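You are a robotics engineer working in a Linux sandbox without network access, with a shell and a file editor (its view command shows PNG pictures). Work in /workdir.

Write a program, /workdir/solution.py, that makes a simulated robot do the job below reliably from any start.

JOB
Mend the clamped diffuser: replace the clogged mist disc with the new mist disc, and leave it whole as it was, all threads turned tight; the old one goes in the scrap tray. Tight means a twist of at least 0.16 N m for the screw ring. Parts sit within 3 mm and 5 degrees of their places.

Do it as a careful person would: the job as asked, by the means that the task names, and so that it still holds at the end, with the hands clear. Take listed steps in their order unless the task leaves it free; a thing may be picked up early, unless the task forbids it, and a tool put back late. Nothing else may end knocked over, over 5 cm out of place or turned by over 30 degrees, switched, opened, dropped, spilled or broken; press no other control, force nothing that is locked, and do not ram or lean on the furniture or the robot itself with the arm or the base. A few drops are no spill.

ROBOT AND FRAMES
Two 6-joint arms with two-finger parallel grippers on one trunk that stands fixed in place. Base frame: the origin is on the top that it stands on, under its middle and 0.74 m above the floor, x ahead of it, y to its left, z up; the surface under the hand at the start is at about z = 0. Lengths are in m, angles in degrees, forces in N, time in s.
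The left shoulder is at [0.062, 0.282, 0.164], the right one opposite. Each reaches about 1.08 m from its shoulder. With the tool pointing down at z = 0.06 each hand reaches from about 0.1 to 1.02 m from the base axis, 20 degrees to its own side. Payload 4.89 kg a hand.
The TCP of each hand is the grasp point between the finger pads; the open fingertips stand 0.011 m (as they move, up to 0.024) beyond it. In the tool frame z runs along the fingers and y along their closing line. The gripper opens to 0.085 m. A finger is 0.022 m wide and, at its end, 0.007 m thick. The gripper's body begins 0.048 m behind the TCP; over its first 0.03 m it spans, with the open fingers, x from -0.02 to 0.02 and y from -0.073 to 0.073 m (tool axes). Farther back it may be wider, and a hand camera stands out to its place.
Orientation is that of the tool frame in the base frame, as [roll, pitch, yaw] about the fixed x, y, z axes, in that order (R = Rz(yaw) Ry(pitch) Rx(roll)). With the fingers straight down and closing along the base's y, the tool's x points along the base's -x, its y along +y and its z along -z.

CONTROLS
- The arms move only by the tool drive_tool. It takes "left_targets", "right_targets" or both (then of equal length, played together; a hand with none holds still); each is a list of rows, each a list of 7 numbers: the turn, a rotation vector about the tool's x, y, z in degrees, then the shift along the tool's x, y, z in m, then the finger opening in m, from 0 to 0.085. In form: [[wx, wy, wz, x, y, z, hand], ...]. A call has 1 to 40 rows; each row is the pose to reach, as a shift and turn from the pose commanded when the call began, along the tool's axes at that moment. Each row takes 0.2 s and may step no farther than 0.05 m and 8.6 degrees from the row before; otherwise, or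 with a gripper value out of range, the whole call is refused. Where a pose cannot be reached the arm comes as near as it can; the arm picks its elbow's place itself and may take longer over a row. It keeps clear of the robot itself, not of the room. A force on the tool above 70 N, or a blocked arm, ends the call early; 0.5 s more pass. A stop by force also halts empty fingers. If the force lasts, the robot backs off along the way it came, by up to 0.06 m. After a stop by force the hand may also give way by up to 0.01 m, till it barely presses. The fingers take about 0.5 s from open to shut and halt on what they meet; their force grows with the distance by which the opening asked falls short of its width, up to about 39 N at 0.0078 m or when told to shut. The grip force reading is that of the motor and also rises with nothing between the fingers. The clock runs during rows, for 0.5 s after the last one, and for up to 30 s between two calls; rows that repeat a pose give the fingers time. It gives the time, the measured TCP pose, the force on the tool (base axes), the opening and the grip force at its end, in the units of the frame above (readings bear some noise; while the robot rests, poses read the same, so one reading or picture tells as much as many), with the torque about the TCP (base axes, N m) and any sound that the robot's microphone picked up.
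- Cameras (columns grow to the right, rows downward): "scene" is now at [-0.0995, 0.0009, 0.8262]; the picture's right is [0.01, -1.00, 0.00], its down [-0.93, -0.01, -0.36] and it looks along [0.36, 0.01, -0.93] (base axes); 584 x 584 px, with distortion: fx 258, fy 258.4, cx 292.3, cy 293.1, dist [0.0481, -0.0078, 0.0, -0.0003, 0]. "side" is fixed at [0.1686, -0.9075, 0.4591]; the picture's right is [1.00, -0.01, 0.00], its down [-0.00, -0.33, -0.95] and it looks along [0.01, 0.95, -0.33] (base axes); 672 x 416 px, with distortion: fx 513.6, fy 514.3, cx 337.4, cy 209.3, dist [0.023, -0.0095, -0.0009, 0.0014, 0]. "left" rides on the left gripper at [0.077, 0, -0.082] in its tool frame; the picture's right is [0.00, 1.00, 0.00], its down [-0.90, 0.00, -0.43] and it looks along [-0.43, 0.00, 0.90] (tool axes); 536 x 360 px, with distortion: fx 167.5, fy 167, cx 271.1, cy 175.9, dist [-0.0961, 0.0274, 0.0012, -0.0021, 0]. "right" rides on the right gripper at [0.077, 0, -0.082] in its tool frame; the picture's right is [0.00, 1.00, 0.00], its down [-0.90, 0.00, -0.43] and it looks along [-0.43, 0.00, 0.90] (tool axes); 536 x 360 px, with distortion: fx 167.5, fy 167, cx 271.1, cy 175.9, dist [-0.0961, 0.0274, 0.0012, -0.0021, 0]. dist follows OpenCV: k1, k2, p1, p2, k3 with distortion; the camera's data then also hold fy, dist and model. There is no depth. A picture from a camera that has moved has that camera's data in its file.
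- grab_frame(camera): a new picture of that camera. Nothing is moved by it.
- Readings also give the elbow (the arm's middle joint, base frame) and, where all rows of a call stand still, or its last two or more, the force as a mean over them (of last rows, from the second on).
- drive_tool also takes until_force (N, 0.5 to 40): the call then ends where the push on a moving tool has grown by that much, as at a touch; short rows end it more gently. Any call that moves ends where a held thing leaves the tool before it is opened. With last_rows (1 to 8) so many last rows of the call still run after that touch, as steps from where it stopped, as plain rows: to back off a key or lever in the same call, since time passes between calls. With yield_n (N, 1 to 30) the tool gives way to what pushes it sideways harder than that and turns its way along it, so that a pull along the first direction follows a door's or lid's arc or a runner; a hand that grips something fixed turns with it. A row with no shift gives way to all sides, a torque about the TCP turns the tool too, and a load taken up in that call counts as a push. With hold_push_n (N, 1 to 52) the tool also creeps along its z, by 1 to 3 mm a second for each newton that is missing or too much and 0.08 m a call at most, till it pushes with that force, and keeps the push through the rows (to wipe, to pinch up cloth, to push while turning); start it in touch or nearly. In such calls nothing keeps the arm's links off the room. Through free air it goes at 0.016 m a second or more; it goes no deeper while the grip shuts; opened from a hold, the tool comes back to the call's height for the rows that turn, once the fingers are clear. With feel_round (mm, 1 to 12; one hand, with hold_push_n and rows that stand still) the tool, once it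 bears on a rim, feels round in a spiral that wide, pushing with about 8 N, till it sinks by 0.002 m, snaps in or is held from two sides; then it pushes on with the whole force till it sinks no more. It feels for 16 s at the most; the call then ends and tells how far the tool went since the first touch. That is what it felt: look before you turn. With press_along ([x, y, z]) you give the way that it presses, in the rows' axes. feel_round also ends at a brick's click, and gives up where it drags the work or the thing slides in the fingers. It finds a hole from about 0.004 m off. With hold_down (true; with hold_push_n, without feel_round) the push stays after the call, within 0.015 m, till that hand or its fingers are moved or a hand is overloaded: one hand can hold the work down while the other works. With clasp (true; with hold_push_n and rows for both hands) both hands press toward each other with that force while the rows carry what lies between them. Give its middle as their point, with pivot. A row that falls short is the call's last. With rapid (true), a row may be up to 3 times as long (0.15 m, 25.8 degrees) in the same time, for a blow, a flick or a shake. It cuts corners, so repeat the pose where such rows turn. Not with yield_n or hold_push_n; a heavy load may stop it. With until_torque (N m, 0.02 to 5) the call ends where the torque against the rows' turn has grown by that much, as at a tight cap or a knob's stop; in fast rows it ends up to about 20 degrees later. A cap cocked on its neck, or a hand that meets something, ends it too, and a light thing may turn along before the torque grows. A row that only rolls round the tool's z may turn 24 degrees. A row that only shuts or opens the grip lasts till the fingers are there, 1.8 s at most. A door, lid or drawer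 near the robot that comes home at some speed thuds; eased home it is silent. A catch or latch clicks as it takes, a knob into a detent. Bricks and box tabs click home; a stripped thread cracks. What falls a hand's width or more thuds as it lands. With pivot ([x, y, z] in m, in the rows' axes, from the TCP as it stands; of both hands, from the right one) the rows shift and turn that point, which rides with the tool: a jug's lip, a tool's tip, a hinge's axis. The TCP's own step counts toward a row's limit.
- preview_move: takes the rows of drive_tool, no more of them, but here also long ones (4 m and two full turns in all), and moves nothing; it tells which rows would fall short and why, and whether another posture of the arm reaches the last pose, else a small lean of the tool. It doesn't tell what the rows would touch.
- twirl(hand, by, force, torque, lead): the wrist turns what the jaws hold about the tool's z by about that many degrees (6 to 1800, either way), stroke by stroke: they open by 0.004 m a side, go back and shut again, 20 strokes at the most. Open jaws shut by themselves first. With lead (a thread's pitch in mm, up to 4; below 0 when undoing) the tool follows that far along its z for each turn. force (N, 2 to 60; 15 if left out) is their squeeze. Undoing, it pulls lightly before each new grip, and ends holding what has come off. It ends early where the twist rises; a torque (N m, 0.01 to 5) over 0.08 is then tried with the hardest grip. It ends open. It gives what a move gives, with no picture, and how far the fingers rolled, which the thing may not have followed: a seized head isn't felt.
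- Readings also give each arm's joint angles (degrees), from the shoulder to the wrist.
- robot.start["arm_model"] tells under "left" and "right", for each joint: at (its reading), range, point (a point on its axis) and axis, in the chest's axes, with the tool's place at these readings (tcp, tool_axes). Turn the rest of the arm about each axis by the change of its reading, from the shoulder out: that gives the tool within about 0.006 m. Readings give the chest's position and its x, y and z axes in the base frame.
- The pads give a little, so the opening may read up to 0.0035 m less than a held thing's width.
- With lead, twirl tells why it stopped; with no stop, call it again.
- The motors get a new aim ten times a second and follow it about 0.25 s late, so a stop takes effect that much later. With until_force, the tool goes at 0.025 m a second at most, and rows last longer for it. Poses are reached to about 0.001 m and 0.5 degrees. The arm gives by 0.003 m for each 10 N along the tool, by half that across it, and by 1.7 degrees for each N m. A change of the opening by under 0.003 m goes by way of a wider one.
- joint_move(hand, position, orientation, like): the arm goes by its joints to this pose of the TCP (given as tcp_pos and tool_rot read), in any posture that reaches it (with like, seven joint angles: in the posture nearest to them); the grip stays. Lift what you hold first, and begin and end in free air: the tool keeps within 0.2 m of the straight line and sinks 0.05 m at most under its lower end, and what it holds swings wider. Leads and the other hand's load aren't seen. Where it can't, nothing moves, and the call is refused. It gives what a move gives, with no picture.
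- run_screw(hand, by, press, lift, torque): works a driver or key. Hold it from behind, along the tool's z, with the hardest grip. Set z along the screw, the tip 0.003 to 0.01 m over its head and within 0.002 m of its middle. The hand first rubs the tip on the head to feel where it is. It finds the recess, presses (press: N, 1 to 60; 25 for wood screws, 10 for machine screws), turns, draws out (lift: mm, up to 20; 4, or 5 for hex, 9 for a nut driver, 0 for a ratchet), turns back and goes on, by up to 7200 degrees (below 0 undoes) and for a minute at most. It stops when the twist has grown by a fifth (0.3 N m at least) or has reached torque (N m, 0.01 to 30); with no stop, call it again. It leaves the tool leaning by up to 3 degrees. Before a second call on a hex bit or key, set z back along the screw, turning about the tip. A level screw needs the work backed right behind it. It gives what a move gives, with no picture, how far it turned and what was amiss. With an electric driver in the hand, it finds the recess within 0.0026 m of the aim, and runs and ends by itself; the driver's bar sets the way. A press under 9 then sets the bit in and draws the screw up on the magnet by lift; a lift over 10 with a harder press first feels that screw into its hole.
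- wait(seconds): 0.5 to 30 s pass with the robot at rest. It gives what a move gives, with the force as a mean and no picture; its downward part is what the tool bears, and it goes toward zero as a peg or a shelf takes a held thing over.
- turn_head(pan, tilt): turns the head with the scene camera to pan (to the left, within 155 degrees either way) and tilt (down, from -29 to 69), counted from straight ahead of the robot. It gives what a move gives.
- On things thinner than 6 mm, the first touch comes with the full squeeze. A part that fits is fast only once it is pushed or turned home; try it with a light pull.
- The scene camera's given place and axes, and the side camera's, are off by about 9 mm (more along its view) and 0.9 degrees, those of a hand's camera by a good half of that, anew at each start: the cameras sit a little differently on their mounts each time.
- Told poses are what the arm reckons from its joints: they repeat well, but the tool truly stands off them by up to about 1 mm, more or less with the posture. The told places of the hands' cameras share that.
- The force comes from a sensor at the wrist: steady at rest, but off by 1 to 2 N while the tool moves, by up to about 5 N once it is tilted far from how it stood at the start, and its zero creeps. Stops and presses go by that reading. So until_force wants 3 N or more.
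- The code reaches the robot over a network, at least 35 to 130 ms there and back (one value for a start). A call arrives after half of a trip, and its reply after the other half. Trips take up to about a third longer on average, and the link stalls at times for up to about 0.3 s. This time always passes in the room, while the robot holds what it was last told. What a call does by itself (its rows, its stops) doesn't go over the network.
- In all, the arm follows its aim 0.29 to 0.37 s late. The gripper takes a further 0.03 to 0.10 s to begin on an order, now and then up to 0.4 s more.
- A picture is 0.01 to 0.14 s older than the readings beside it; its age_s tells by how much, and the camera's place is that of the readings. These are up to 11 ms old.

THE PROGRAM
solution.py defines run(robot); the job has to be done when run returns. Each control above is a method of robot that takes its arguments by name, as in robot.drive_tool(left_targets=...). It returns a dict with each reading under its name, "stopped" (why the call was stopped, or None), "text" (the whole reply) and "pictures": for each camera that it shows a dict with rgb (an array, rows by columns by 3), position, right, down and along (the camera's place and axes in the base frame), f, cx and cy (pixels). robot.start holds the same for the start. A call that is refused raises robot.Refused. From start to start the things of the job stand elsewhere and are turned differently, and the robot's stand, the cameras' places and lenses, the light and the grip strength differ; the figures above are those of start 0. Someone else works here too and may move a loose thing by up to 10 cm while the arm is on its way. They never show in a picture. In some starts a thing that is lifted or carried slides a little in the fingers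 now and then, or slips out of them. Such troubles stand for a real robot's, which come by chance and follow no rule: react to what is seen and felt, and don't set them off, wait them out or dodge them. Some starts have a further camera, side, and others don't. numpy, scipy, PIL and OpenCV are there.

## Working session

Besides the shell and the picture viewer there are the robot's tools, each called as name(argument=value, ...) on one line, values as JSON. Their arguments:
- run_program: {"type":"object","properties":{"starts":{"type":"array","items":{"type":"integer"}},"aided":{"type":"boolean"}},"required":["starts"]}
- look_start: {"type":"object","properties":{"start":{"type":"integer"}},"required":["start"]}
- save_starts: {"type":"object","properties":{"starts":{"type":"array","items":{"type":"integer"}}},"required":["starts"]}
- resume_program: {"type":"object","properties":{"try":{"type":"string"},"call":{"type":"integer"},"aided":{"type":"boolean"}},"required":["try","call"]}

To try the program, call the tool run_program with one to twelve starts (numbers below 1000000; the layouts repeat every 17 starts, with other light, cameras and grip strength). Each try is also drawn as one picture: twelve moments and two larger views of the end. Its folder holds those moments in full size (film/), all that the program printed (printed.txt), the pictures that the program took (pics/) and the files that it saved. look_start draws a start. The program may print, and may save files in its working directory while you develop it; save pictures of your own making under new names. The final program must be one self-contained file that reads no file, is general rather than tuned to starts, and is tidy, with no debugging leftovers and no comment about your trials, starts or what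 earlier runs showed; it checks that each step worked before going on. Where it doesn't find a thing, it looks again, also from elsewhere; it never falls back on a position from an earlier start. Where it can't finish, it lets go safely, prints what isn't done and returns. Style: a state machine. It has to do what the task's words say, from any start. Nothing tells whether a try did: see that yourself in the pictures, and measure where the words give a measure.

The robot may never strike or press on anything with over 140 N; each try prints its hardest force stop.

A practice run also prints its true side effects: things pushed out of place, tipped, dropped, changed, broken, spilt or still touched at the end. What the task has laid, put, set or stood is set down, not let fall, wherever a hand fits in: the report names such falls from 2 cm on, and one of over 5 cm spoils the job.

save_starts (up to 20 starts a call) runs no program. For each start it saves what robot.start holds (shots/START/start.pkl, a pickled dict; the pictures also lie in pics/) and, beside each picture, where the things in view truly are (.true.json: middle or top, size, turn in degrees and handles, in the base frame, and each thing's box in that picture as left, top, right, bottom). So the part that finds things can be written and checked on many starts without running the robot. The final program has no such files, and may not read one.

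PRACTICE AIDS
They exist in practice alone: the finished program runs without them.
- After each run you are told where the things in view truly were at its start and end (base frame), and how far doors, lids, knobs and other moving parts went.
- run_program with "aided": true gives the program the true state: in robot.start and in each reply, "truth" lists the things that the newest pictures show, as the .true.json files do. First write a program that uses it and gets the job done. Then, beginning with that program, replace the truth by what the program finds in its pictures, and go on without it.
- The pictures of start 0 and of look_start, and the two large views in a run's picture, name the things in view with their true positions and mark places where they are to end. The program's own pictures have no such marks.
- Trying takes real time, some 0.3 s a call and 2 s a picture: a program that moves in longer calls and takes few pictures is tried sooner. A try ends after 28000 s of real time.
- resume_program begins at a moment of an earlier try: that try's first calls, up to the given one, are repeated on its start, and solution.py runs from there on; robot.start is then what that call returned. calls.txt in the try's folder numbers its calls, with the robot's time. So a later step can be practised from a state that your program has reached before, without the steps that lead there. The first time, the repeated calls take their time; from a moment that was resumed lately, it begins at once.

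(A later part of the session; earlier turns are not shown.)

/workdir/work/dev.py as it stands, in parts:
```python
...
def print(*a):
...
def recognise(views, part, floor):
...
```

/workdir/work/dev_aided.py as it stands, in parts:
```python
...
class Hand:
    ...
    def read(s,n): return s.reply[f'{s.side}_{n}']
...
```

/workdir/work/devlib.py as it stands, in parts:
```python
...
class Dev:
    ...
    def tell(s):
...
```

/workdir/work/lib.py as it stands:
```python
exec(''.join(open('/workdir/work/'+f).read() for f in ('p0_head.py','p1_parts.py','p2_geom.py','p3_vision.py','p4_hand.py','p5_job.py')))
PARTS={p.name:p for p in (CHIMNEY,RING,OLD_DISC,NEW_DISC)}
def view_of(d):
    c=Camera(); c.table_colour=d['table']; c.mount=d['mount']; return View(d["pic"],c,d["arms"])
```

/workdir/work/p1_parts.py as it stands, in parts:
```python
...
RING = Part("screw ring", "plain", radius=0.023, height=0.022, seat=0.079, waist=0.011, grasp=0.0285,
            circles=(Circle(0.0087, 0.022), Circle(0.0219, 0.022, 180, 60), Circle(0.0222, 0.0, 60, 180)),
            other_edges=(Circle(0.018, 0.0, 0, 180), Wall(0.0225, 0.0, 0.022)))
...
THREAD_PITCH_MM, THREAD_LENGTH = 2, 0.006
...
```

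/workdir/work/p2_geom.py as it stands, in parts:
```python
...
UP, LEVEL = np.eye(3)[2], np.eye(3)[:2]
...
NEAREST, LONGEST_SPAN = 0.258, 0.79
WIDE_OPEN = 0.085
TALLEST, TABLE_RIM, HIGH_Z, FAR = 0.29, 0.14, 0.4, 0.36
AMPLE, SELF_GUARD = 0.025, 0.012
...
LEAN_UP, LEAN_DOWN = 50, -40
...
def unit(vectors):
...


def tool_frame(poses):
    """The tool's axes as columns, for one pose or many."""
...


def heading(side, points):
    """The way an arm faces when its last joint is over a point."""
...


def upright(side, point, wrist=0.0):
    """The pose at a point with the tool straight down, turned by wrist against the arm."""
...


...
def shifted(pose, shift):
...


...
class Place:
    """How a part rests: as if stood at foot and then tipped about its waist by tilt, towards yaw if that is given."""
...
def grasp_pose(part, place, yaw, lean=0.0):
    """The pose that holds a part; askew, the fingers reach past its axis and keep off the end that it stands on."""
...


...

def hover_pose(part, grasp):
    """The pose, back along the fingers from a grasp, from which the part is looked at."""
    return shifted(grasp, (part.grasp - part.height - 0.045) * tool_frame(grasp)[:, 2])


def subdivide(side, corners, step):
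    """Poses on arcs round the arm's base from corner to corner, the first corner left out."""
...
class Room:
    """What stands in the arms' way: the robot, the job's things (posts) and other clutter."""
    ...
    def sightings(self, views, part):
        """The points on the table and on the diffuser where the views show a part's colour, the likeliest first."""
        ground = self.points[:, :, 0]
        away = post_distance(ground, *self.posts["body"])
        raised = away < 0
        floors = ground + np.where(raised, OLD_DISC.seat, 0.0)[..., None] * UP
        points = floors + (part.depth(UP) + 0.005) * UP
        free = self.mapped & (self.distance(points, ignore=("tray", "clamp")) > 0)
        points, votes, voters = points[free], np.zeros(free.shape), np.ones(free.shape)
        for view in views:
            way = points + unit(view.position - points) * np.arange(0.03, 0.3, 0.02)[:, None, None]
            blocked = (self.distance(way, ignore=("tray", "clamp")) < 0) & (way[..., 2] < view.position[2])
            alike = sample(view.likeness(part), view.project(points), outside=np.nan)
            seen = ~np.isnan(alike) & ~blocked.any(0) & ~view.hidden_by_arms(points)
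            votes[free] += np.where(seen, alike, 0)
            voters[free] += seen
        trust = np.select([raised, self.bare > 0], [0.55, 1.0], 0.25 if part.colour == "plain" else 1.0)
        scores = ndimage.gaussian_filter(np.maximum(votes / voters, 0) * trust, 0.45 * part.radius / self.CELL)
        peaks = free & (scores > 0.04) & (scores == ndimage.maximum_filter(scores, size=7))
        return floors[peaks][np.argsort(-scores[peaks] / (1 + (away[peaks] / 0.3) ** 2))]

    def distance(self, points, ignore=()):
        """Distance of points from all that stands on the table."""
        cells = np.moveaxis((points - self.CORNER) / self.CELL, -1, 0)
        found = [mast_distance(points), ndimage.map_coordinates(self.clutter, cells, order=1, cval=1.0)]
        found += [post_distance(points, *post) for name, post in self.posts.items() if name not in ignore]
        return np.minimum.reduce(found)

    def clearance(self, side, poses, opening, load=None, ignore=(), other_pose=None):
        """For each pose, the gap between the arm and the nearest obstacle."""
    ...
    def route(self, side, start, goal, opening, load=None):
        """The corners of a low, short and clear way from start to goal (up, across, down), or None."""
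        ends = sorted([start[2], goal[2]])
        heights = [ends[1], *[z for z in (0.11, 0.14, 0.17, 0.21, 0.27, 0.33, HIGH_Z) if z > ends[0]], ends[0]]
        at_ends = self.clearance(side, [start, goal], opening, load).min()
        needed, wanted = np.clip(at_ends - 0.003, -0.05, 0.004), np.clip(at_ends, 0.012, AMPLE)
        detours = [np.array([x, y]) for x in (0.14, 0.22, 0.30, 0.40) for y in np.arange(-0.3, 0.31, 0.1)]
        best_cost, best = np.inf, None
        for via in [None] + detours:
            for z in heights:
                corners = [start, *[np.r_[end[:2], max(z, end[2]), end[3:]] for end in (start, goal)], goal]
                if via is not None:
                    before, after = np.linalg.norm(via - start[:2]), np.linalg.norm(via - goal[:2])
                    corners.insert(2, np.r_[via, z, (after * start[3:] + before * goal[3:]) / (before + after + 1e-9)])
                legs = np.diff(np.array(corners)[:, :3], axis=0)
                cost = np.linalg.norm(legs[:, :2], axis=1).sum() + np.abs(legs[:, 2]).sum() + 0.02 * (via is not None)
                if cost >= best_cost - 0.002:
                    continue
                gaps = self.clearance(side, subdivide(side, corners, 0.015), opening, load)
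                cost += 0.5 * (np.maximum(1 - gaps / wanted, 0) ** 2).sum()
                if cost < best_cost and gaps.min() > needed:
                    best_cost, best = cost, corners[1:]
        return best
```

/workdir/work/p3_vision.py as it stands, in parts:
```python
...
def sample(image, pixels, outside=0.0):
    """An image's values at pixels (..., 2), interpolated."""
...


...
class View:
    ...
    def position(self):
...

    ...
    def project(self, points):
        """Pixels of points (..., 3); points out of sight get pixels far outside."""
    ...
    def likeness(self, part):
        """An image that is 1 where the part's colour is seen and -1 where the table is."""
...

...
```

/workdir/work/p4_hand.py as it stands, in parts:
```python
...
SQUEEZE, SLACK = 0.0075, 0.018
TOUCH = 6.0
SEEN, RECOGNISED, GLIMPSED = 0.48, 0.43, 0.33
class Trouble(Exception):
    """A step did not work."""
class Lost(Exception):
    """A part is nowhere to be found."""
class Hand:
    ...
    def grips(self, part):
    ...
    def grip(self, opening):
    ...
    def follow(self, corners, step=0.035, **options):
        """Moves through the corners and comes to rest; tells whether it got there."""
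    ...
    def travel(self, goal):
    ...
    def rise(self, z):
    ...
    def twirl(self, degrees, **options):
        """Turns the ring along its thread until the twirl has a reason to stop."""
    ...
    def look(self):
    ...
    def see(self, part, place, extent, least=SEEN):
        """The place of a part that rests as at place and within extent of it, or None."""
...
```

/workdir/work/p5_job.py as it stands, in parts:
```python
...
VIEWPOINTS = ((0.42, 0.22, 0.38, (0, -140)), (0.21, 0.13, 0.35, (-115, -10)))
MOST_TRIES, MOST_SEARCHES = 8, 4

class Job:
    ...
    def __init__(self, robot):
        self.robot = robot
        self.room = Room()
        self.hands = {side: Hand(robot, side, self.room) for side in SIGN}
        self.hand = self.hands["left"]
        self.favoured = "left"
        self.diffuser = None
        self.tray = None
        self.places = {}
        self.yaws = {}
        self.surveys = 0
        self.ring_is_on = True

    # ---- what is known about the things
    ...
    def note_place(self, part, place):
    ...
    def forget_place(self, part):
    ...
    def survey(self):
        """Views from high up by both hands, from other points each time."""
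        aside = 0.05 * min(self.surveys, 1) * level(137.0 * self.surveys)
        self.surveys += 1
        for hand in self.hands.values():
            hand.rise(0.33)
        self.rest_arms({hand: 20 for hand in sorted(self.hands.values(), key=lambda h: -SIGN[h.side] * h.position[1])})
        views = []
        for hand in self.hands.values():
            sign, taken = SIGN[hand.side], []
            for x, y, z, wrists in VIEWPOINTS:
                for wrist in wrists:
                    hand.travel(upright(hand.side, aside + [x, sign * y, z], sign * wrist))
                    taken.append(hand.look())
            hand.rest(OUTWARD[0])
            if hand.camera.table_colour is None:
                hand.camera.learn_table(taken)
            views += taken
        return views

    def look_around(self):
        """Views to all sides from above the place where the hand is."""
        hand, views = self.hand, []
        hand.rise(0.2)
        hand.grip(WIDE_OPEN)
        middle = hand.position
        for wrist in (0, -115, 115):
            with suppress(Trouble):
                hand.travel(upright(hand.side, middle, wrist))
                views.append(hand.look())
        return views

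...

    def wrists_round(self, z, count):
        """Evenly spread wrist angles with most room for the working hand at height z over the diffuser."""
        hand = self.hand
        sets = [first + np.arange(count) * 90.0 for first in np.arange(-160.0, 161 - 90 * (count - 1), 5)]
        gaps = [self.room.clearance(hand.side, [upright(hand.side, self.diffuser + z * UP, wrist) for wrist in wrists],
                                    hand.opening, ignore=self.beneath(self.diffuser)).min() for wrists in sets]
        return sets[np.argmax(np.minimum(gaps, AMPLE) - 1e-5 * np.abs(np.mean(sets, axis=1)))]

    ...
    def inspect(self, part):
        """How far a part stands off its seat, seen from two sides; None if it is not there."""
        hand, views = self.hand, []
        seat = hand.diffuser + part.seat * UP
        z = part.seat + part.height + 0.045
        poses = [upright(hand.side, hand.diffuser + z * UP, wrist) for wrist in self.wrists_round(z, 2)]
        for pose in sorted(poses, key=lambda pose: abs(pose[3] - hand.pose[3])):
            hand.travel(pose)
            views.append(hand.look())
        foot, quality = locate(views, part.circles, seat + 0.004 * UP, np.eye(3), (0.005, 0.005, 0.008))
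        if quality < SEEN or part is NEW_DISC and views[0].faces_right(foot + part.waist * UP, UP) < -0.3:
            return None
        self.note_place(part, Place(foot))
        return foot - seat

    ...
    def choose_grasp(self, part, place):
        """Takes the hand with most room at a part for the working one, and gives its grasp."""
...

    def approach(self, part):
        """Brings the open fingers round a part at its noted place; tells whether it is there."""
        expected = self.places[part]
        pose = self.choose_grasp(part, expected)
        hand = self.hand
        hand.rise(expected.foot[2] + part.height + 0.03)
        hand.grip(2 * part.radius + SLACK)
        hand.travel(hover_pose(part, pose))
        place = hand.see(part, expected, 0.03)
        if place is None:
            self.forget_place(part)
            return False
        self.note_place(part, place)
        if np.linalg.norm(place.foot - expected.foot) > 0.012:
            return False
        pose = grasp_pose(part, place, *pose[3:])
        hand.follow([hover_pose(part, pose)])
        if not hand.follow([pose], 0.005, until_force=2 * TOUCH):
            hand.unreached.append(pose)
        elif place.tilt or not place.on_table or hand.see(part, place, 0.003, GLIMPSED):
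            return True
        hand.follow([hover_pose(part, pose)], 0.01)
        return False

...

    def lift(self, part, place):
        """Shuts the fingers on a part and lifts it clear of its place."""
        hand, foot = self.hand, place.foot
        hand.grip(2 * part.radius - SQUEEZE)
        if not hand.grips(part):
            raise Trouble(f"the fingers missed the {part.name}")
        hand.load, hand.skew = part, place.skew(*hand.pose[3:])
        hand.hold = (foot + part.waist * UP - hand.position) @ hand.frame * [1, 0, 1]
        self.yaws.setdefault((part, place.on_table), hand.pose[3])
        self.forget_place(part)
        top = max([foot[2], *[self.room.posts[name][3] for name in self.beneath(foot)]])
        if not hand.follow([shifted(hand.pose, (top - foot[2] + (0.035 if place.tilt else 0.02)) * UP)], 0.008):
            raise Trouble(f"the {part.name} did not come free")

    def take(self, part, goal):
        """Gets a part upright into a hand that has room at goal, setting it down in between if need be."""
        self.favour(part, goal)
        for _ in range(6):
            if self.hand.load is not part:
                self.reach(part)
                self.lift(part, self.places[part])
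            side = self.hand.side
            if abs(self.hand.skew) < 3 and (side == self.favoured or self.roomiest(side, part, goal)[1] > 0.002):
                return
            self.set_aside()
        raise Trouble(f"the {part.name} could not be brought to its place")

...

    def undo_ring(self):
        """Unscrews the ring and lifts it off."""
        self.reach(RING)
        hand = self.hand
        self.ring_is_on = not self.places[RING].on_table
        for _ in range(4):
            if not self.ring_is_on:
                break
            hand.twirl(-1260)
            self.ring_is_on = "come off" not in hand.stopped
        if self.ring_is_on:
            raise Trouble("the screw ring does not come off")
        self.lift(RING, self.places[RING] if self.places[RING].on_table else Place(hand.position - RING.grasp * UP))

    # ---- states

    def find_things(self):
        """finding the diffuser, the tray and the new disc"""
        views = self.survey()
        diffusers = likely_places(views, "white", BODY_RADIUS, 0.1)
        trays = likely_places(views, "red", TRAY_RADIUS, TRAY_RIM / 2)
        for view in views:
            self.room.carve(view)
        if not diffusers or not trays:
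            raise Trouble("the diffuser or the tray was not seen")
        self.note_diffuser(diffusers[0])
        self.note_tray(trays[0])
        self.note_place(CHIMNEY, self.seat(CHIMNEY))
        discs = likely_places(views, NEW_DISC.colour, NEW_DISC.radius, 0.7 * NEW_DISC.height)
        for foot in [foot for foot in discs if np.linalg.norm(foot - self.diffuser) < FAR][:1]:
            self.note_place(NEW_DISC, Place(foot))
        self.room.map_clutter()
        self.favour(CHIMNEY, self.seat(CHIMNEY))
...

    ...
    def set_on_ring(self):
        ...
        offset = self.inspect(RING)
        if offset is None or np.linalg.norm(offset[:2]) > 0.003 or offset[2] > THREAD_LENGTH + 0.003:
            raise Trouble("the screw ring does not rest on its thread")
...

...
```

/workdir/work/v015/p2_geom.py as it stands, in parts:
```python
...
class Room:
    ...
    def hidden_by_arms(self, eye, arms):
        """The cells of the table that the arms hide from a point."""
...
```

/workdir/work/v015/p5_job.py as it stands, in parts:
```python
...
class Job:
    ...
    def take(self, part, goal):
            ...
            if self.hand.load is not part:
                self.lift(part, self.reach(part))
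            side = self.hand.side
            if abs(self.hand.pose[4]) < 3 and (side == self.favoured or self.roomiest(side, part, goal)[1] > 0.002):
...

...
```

```bash
cd /workdir/work; python3 - <<'E'
def sub(s,a,b):
    assert s.count(a)==1,(s.count(a),a); return s.replace(a,b)
def between(s,a,b,new):
    i=s.index(a); j=s.index(b,i); return s[:i]+new+s[j:]

s=open('p2_geom.py').read()
s=sub(s,'WIDE_OPEN = 0.085\n','WIDE_OPEN, EYE = 0.085, np.array([0.077, 0.0, -0.082])\n')
s=sub(s,'''def hover_pose(part, grasp):
    """The pose, back along the fingers from a grasp, from which the part is looked at."""
    return shifted(grasp, (part.grasp - part.height - 0.045) * tool_frame(grasp)[:, 2])''',
'''def hover_pose(part, grasp, gap=0.045):
    """The pose, back along the fingers from a grasp, from which the part is looked at."""
    return shifted(grasp, (part.grasp - part.height - gap) * tool_frame(grasp)[:, 2])''')
s=between(s,"            way = points + unit(view.position","            votes[free] +=",'''            alike = sample(view.likeness(part), view.project(points), outside=np.nan)
            seen = ~np.isnan(alike) & self.in_sight(view.position, points) & ~view.hidden_by_arms(points)
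''')
s=sub(s,'''    def distance(self, points, ignore=()):''','''    def in_sight(self, eyes, points):
        """Which points have nothing solid between them and the eyes."""
        way = points + unit(eyes - points) * np.arange(0.03, 0.3, 0.015)[:, None, None]
        return ~((self.distance(way, ignore=("tray", "clamp")) < 0) & (way[..., 2] < eyes[..., 2])).any(0)

    def distance(self, points, ignore=()):''')
s=sub(s,'''        at_ends = self.clearance(side, [start, goal], opening, load).min()
        needed, wanted = np.clip(at_ends - 0.003, -0.05, 0.004), np.clip(at_ends, 0.012, AMPLE)
''','''        at_ends = self.clearance(side, [start, goal], opening, load)
        needed, wanted = np.clip(at_ends.min() - 0.003, -0.05, 0.004), np.clip(at_ends.min(), 0.012, AMPLE)
        if at_ends[1] < needed:
            return None
''')
s=sub(s,'''        return best''','''        return best or self.winding_route(side, start, goal, opening, load, needed)

    def winding_route(self, side, start, goal, opening, load, needed):
        """Corners found by growing random trees of clear moves from start and from goal until they meet, or None."""
        def clear(path, corner):
            gaps = self.clearance(side, subdivide(side, [path[-1], corner], 0.015), opening, load)
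            return gaps.min() > (needed if len(path) == 1 else 0.004)

        random, scale = np.random.default_rng(0), np.array([0.06, 0.06, 0.06, 40, 16])
        bounds = [-1, -1, min(start[2], goal[2]) + 0.04, -360, LEAN_DOWN], [1, 1, HIGH_Z + 0.05, 360, LEAN_UP]
        trees = [[start]], [[goal]]
        for tree in trees * 600:
            corner = np.clip(tree[random.integers(len(tree))][-1] + scale * random.normal(size=5), *bounds)
            if self.clearance(side, corner, opening, load)[0] > 0.008:
                paths = [min(paths, key=lambda path: np.linalg.norm((path[-1] - corner) / scale)) for paths in trees]
                joined = [clear(path, corner) for path in paths]
                if all(joined):
                    return [*paths[0][1:], corner, *reversed(paths[1])]
                if any(joined):
                    trees[joined[1]].append([*paths[joined[1]], corner])
        return None''')
s=s.replace('return gaps.min() > (needed if len(path) == 1 else 0.004)','return bool(gaps.min() > (needed if len(path) == 1 else 0.004))')
open('p2_geom.py','w').write(s)

s=open('p5_job.py').read()
s=sub(s,'''        self.surveys += 1
        for hand in self.hands.values():
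            hand.rise(0.33)
''','''        self.surveys += 1
''')
s=sub(s,'''        """finding the diffuser, the tray and the new disc"""
''','''        """finding the diffuser, the tray and the new disc"""
        for hand in self.hands.values():
            hand.rise(0.33)
''')
s=between(s,"    def look_around(self):","    def wrists_round",'''    def look_around(self, middle):
        """Views to all sides by the working hand, from where there is room for them."""
        hand, views = self.hand, []
        poses = np.array([upright(hand.side, middle, wrist) for wrist in (0, -115, 115)])
        for pose in poses[self.room.clearance(hand.side, poses, WIDE_OPEN) > 0.006]:
            with suppress(Trouble):
                hand.travel(pose)
                hand.grip(WIDE_OPEN)
                views.append(hand.look())
        return views

    def viewpoints(self, part, floor):
        """Up to four near poses with room and a clear view of a point of the floor, from different sides."""
        side = self.hand.side
        poses = np.array([hover_pose(part, grasp_pose(part, Place(floor), heading(side, floor) + wrist, lean), gap)
                          for gap in (0.055, 0.1, 0.16) for lean in (0, -24, 24, 48) for wrist in range(-150, 151, 20)])
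        eyes, target = poses[:, :3] + tool_frame(poses) @ EYE, floor + part.radius * UP
        usable = (self.room.clearance(side, poses, WIDE_OPEN) > 0.008) & self.room.in_sight(eyes, target)
        drawbacks = 3 * np.linalg.norm(eyes - target, axis=1) + 0.006 * np.abs(poses[:, 4])
        sights, apart, chosen = unit(eyes - target), 0.6 * usable, []
        while len(chosen) < 4 and apart.max() > 0.2:
            best = np.argmax(np.where(apart > 0.2, apart - drawbacks, -np.inf))
            chosen.append(poses[best])
            apart = np.minimum(apart, np.linalg.norm(sights - sights[best], axis=1))
        return sorted(chosen, key=lambda pose: pose[3], reverse=bool(self.hand.pose[3] > heading(side, floor)))

    def examine(self, part, floor):
        """The place of a part near a point of its floor, or None; unless it stands upright, several views tell."""
        _, place = self.hover(part, Place(floor))
        if place and place.on_table:
            return place
        hand, views = self.hand, []
        for pose in self.viewpoints(part, floor):
            with suppress(Trouble):
                hand.travel(pose)
                hand.grip(WIDE_OPEN)
                views.append(hand.look())
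        if len(views) < 2:
            return None
        place, quality = recognise(views, part, floor)
        too_deep = not place.on_table and not place.tilt and place.foot[2] < part.seat - 0.002
        return place if quality > RECOGNISED and not too_deep else None

    def search(self, part):
        """Finds a missing part: first from afar, then closely wherever it seems to be."""
        self.searches[part] += 1
        middles = [np.r_[self.hand.position[:2], 0.2], self.diffuser + 0.28 * UP, None, None]
        for middle in middles if self.searches[part] <= MOST_TRIES else []:
            for floor in self.room.sightings(self.survey() if middle is None else self.look_around(middle), part)[:3]:
                with suppress(Trouble):
                    if place := self.examine(part, floor):
                        return place
        raise Lost(f"the {part.name} is lost")

''')
s=sub(s,"MOST_TRIES, MOST_SEARCHES = 8, 4","MOST_TRIES = 8")
s=sub(s,"        self.surveys = 0\n","        self.surveys = 0\n        self.searches = Counter()\n")
s=between(s,"    def approach(self, part):","    def lift(self",'''    def hover(self, part, expected):
        """Looks from just above for a part; gives the grasp for the expected place, and the place seen, if any."""
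        pose = self.choose_grasp(part, expected)
        hand = self.hand
        hand.rise(expected.foot[2] + part.height + 0.03)
        hand.grip(2 * part.radius + SLACK)
        hand.travel(hover_pose(part, pose))
        return pose, hand.see(part, expected, 0.03)

    def descend(self, part, place, pose, look_again):
        """Brings the open fingers down round a part; draws them back if they meet something or it has gone."""
        hand = self.hand
        hand.follow([hover_pose(part, pose)])
        if not hand.follow([pose], 0.005, until_force=2 * TOUCH):
            hand.unreached.append(pose)
        elif not look_again or hand.see(part, place, 0.003, GLIMPSED):
            return True
        hand.follow([hover_pose(part, pose)], 0.01)
        return False

    def reach(self, part):
        """Brings the open fingers round a part, wherever it has got to; gives its place."""
        for attempt in range(5):
            missing = part not in self.places
            if missing:
                self.note_place(part, self.search(part))
            expected = self.places[part]
            pose, seen = self.hover(part, expected)
            if not seen and not missing:
                self.forget_place(part)
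                continue
            place = seen or expected
            self.note_place(part, place)
            look_again = place.on_table and not place.tilt and not missing and attempt == 0
            if (np.linalg.norm(place.foot - expected.foot) < 0.012
                    and self.descend(part, place, grasp_pose(part, place, *pose[3:]), look_again)):
                return place
        raise Trouble(f"the fingers did not get round the {part.name}")

''')
s=sub(s,'''        hand.grip(2 * part.radius - SQUEEZE)
        if not hand.grips(part):
''','''        hand.grip(2 * part.radius - SQUEEZE)
        self.forget_place(part)
        if not hand.grips(part):
''')
s=sub(s,'''hand.pose[3])
        self.forget_place(part)
''','''hand.pose[3])
''')
s=sub(s,'''                self.reach(part)
                self.lift(part, self.places[part])
''','''                self.lift(part, self.reach(part))
''')
s=between(s,"    def undo_ring(self):","    # ---- states",'''    def undo_ring(self):
        """Unscrews the ring and lifts it off."""
        place = self.reach(RING)
        hand = self.hand
        for _ in range(4):
            if not place.on_table:
                hand.twirl(-1260)
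            if place.on_table or "come off" in hand.stopped:
                self.ring_is_on = False
                self.lift(RING, place if place.on_table else Place(hand.position - RING.grasp * UP))
                return
        raise Trouble("the screw ring does not come off")

''')
s=sub(s,'''        self.reach(RING)
        hand, place = self.hand, self.places[RING]
''','''        place = self.reach(RING)
        hand = self.hand
''')
s=sub(s,"np.linalg.norm(offset[:2]) > 0.003 or offset[2] > THREAD_LENGTH + 0.003:","np.linalg.norm(offset[:2]) > 0.003 or not -0.002 < offset[2] < THREAD_LENGTH + 0.003:")
open('p5_job.py','w').write(s)
E
cat > nr.py <<'E'
from lib import *; from fall import P; import glob,time
np.set_printoptions(precision=3,suppress=True,linewidth=200)
seen=set()
for f in sorted(glob.glob('/workdir/runs/018_*/noroute*.pk')):
    r=P(f); side,start,goal,opening,load=r['args']; key=(f.split('/')[-2],tuple(goal.round(2)))
    if key in seen: continue
    seen.add(key); room=Room(); room.clutter=r['clutter'].astype(float); room.posts=r['posts']; room.arms=r['arms']
    t=time.process_time(); c=room.route(side,start,goal,opening,load and PARTS[load])
    print(f[14:],room.clearance(side,[start,goal],opening,load and PARTS[load]),None if c is None else (len(c),len(subdivide(side,[start,*c],0.035))),'%.1fs'%(time.process_time()-t))
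E
OMP_NUM_THREADS=1 python3 nr.py
```

```text
018_start1/noroute94.pk [0.006 0.042] (8, 59) 2.3s
018_start12/noroute271.pk [0.077 0.023] (5, 53) 1.6s
018_start12/noroute321.pk [0.042 0.017] (6, 44) 0.9s
018_start12/noroute501.pk [0.074 0.007] (3, 32) 1.2s
018_start2/noroute107.pk [ 0.056 -1.   ] None 0.0s
018_start2/noroute234.pk [0.3   0.033] (2, 51) 2.9s
018_start2/noroute240.pk [0.3   0.022] (2, 52) 3.5s
018_start27/noroute522.pk [0.017 0.045] (3, 20) 1.4s
018_start27/noroute527.pk [0.009 0.031] (3, 23) 1.3s
018_start27/noroute593.pk [0.006 0.027] (2, 12) 1.6s
018_start27/noroute654.pk [0.022 0.006] (8, 64) 1.3s
018_start28/noroute1054.pk [0.009 0.016] (4, 22) 1.7s
018_start28/noroute108.pk [ 0.055 -1.   ] None 0.0s
018_start4/noroute448.pk [ 0.005 -0.097] None 0.0s
018_start4/noroute95.pk [0.005 0.005] (2, 13) 1.9s
018_start5/noroute105.pk [ 0.054 -1.   ] None 0.0s
018_start5/noroute115.pk [0.048 0.222] (5, 41) 0.9s
018_start6/noroute94.pk [0.005 0.043] (8, 58) 1.6s
018_start7/noroute108.pk [ 0.058 -1.   ] None 0.0s
018_start9/noroute289.pk [ 0.066 -1.   ] None 0.0s
018_start9/noroute93.pk [0.004 0.023] (2, 19) 1.1s
```

```bash
cd /workdir/work; ls -la; wc -l p*.py dev.py inject.py; cat build.sh; cat inject.py; cat dev.py
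```

```text
total 24700
drwxr-xr-x 3 agent agent    4096 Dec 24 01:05 .
drwxr-xr-x 8 agent agent    4096 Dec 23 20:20 ..
-rw-r--r-- 1 agent agent 2090292 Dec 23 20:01 a.png
-rw-r--r-- 1 agent agent 2602446 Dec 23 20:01 b.png
-rw-r--r-- 1 agent agent    1132 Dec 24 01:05 bright.py
-rw-r--r-- 1 agent agent     302 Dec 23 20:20 build.sh
-rw-r--r-- 1 agent agent    5830 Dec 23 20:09 cal.pkl
-rw-r--r-- 1 agent agent    1518 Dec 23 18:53 cam.py
-rw-r--r-- 1 agent agent     969 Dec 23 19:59 col.py
-rw-r--r-- 1 agent agent    2204 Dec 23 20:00 col2.py
-rw-r--r-- 1 agent agent    3532 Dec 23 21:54 collect.py
-rw-r--r-- 1 agent agent     531 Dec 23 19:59 data.py
-rw-r--r-- 1 agent agent    5173 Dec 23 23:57 dev.py
-rw-r--r-- 1 agent agent   11717 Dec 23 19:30 dev_aided.py
-rw-r--r-- 1 agent agent    2994 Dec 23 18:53 devlib.py
-rw-r--r-- 1 agent agent    3043 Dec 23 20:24 dry.py
-rw-r--r-- 1 agent agent    1697 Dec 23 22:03 fall.py
-rw-r--r-- 1 agent agent    1119 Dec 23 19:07 fit0.py
-rw-r--r-- 1 agent agent    2545 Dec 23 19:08 fit1.py
-rw-r--r-- 1 agent agent    1277 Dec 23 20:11 inh.py
-rw-r--r-- 1 agent agent    1276 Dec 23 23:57 inject.py
-rw-r--r-- 1 agent agent 1575314 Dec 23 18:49 leaf.png
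-rw-r--r-- 1 agent agent     310 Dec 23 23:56 lib.py
-rw-r--r-- 1 agent agent    1661 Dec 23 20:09 loc.py
-rw-r--r-- 1 agent agent 2016011 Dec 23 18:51 mast.png
-rw-r--r-- 1 agent agent     701 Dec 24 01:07 nr.py
-rw-r--r-- 1 agent agent    1544 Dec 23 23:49 null.py
-rw-r--r-- 1 agent agent    8923 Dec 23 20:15 old_geom.py
-rw-r--r-- 1 agent agent     726 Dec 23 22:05 p0_head.py
-rw-r--r-- 1 agent agent    3454 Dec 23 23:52 p1_parts.py
-rw-r--r-- 1 agent agent   17145 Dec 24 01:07 p2_geom.py
-rw-r--r-- 1 agent agent   16158 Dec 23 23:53 p3_vision.py
-rw-r--r-- 1 agent agent    5442 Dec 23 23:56 p4_hand.py
-rw-r--r-- 1 agent agent   24489 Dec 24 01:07 p5_job.py
-rw-r--r-- 1 agent agent     718 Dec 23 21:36 probe1.py
-rw-r--r-- 1 agent agent    1203 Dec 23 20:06 prof.py
-rw-r--r-- 1 agent agent    1650 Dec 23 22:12 rec.py
-rw-r--r-- 1 agent agent     897 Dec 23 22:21 rec2.py
-rw-r--r-- 1 agent agent    1822 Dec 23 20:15 rm.py
-rw-r--r-- 1 agent agent     949 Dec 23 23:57 rm2.py
-rw-r--r-- 1 agent agent    1186 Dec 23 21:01 rmap.py
-rw-r--r-- 1 agent agent 2827682 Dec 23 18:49 scenes0.png
-rw-r--r-- 1 agent agent 2863879 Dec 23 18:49 scenes1.png
-rw-r--r-- 1 agent agent 2460973 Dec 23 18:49 scenes2.png
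-rw-r--r-- 1 agent agent 3932107 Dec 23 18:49 sides0.png
-rw-r--r-- 1 agent agent 3390150 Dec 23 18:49 sides1.png
-rw-r--r-- 1 agent agent    2322 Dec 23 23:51 sight.py
-rw-r--r-- 1 agent agent    1224 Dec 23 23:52 sight2.py
-rw-r--r-- 1 agent agent    1650 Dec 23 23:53 sight3.py
-rw-r--r-- 1 agent agent     475 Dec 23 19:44 slides.py
-rw-r--r-- 1 agent agent     749 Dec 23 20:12 sv.py
-rw-r--r-- 1 agent agent   65346 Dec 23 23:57 v.png
drwxr-xr-x 2 agent agent    4096 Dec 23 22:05 v015
-rw-r--r-- 1 agent agent 1187525 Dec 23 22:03 v2.png
-rw-r--r-- 1 agent agent    1562 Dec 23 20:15 vt.py
-rw-r--r-- 1 agent agent    1076 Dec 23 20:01 zoom.py
   18 p0_head.py
   84 p1_parts.py
  322 p2_geom.py
  301 p3_vision.py
  125 p4_hand.py
  525 p5_job.py
   16 probe1.py
   15 prof.py
   81 dev.py
   23 inject.py
 1510 total
cd /workdir/work
if [ "$1" = final ]; then cat p0_head.py p1_parts.py p2_geom.py p3_vision.py p4_hand.py p5_job.py > ../solution.py; else cat p0_head.py p1_parts.py p2_geom.py p3_vision.py p4_hand.py p5_job.py dev.py $1 > ../solution.py; fi
python3 -m py_compile ../solution.py && wc -l ../solution.py

_travel = Hand.travel
def _travel2(self, goal):
    job = _S['job']; part = self.load
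    if 'rng' not in _S:
        rng = _S['rng'] = np.random.default_rng(int(abs(self.robot.start['pictures']['left']['f']) * 1e4) % 100000 + 1)
        _S['plan'] = {[CHIMNEY, RING, OLD_DISC, NEW_DISC][i] for i in rng.choice(4, 2, replace=False, p=[.28, .28, .12, .32])}
    rng = _S['rng']
    if part in _S['plan']:
        _S['plan'].discard(part)
        for _ in range(60):
            lean = rng.choice([-38, 50, 50]); z = rng.uniform(0.035, 0.09)
            xy = self.diffuser[:2] + rng.uniform(0.07, 0.15) * level(rng.uniform(0, 360))[:2]
            if job.room.distance(np.r_[xy, 0.03][None])[0] < part.radius or sample(job.room.bare.astype(np.float32), ((xy - job.room.CORNER[:2]) / 0.01)[::-1]) < 0.03: continue
            pose, merit = job.roomiest(self.side, part, Place(np.r_[xy, z]), (lean,))
            if merit + 0.008 + 3e-4 * abs(lean) > 0.004: break
        _travel(self, pose)
        self.load = None; self.opening = min(2 * part.radius + 0.025, 0.085)
        self.drive([[0] * 6] * 3); log('DROP', part.name, pose)
        self.follow([hover_pose(part, self.pose)])
        raise Trouble('TEST DROP ' + part.name)
    _travel(self, goal)
Hand.travel = _travel2


# ==== dev hooks
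import pickle, time, sys, traceback, builtins
np.set_printoptions(suppress=True, linewidth=200, precision=4)
_LOG = open('log.txt', 'w'); _S = {'clock': 0, 'n': 0, 'truth': {}}
def log(*a): builtins.print('%5.0f' % _S['clock'], *a, file=_LOG, flush=True)
def print(*a):
    log('PRINT', *a)
    if a != _S.get('last'): builtins.print(*[str(x)[:130] for x in a])
    _S['last'] = a
def _r(x):
    if isinstance(x, Part): return x.name
    if isinstance(x, Place): return 'P%s t%.0f y%s' % (x.foot.round(4), x.tilt, x.yaw and round(x.yaw))
    if isinstance(x, np.ndarray): return str(x.round(4))
    if isinstance(x, (tuple, list)): return '(' + ', '.join(_r(y) for y in x[:6]) + ')'
    if isinstance(x, float): return '%.4f' % x
    if isinstance(x, (View, Circle)): return '.'
    return getattr(x, '__name__', None) or str(x)
def _wrap(owner, name, args=True):
    f = getattr(owner, name)
    def g(self, *a, **k):
        t = time.process_time()
        try: r = f(self, *a, **k)
        except Trouble as e: log(name, _r(a), 'TROUBLE', e); raise
        log(name, getattr(self, 'side', ''), _r(a) if args else '', '->', _r(r), 'cpu%.1f' % (time.process_time() - t)); return r
    g.__doc__ = f.__doc__; g.__name__ = name; setattr(owner, name, g)
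for _n in ('inspect', 'choose_grasp', 'free_spot', 'search', 'examine', 'lift', 'find_things', 'remove_chimney', 'remove_ring', 'scrap_old_disc', 'insert_new_disc', 'set_on_ring', 'tighten_ring', 'replace_chimney'):
    if hasattr(Job, _n): _wrap(Job, _n)
_note = Hand.note
def _note2(self, reply):
    _S['clock'] = reply.get('clock', 0); self.reply = reply
    snd = [l for l in reply.get('text', '').split('\n') if 'sound' in l.lower() or 'feel' in l.lower() or 'felt' in l.lower()]
    if reply.get('stopped') or snd: log('   stop', self.side, reply.get(f'{self.side}_tcp_pos'), reply.get(f'{self.side}_ft_force'), reply.get(f'{self.side}_opening'), (reply.get('stopped') or '').replace('the force on the tool changed by as much as was asked','touch').split('; the comm')[0][:150], reply.get('fingers rolled', ''), str(snd)[:300] if snd else '')
    _note(self, reply)
Hand.note = _note2
_follow = Hand.follow
def _follow2(self, corners, step=0.035, **k):
    r = _follow(self, corners, step, **k); e = self.pose - corners[-1]
    if not r and not self.stopped or (r and np.linalg.norm(e[:3]) > 0.005): log('   follow', self.side, r, corners[-1], 'err', e, [l[:250] for l in self.reply['text'].split('\n') if 'short' in l or 'reach' in l])
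    return r
Hand.follow = _follow2
_look = Hand.look
def _look2(self):
    r = self.robot.grab_frame(camera=self.side); _S['n'] += 1; tag = sys._getframe(1).f_code.co_name
    pickle.dump({'pic': r['pictures'][self.side], 'side': self.side, 'truth': r.get('truth', []), 'arms': dict(self.room.arms), 'mount': self.camera.mount.copy(), 'table': self.camera.table_colour, 'load': self.load and self.load.name, 'hold': self.hold, 'pose': self.pose, 'diffuser': self.diffuser}, open('%03d_%s.pkl' % (_S['n'], tag), 'wb'))
    for t in r.get('truth', []):
        if 'centre' in t and t['name'] in ('mist disc', 'clogged mist disc', 'screw ring', 'diffuser chimney', 'scrap tray'):
            v = (t['centre'], t.get('tilt')); o = _S['truth'].get(t['name'])
            if o is None or np.linalg.norm(np.subtract(o[0], v[0])) > 0.0005: log('      truth', _S['n'], t['name'], v)
            _S['truth'][t['name']] = v
    return View(r['pictures'][self.side], self.camera, self.room.arms)
Hand.look = _look2
_locate = locate
def locate(views, circles, foot, ways, extents, axis=UP):
    r = _locate(views, circles, foot, ways, extents, axis)
    if sys._getframe(1).f_code.co_name != '<listcomp>' and len(extents) < 3 or len(views) > 1: log('   locate', _S['n'], sys._getframe(1).f_code.co_name, r[0], 'd', ((r[0] - foot) * 1000).round(1), 'q%.2f' % r[1])
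    return r
_cal = calibrate
def calibrate(views, guess):
    r = _cal(views, guess); log('   calib', r[0], 'q%.2f' % r[1], (views[0].camera.mount * 1000).round(1)); return r
_rec = recognise
def recognise(views, part, floor):
    r = _rec(views, part, floor); log('   recognise', len(views), _r(r)); return r
_sight = Room.sightings
def _sight2(self, views, part):
    r = _sight(self, views, part); log('   sightings', _S['n'], r[:4].round(2).tolist()); return r
Room.sightings = _sight2
_route = Room.route
def _route2(self, side, start, goal, opening, load=None):
    r = _route(self, side, start, goal, opening, load)
    if r is None:
        log('   NOROUTE', side, start, goal, 'other', self.arms[OTHER[side]], self.clearance(side, [start, goal], opening, load))
        pickle.dump(dict(clutter=self.clutter.astype(np.float16), posts=self.posts, arms=self.arms, args=(side, start, goal, opening, load and load.name)), open('noroute%d.pk' % _S['clock'], 'wb'))
    return r
Room.route = _route2
def run(robot):
    job = _S['job'] = Job(robot)
    try: job.run()
    except Exception: log(traceback.format_exc()); builtins.print(traceback.format_exc()[-300:])
    pickle.dump({'clutter': job.room.clutter.astype(np.float16), 'bare': job.room.bare, 'posts': job.room.posts}, open('room.pk', 'wb'))
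```

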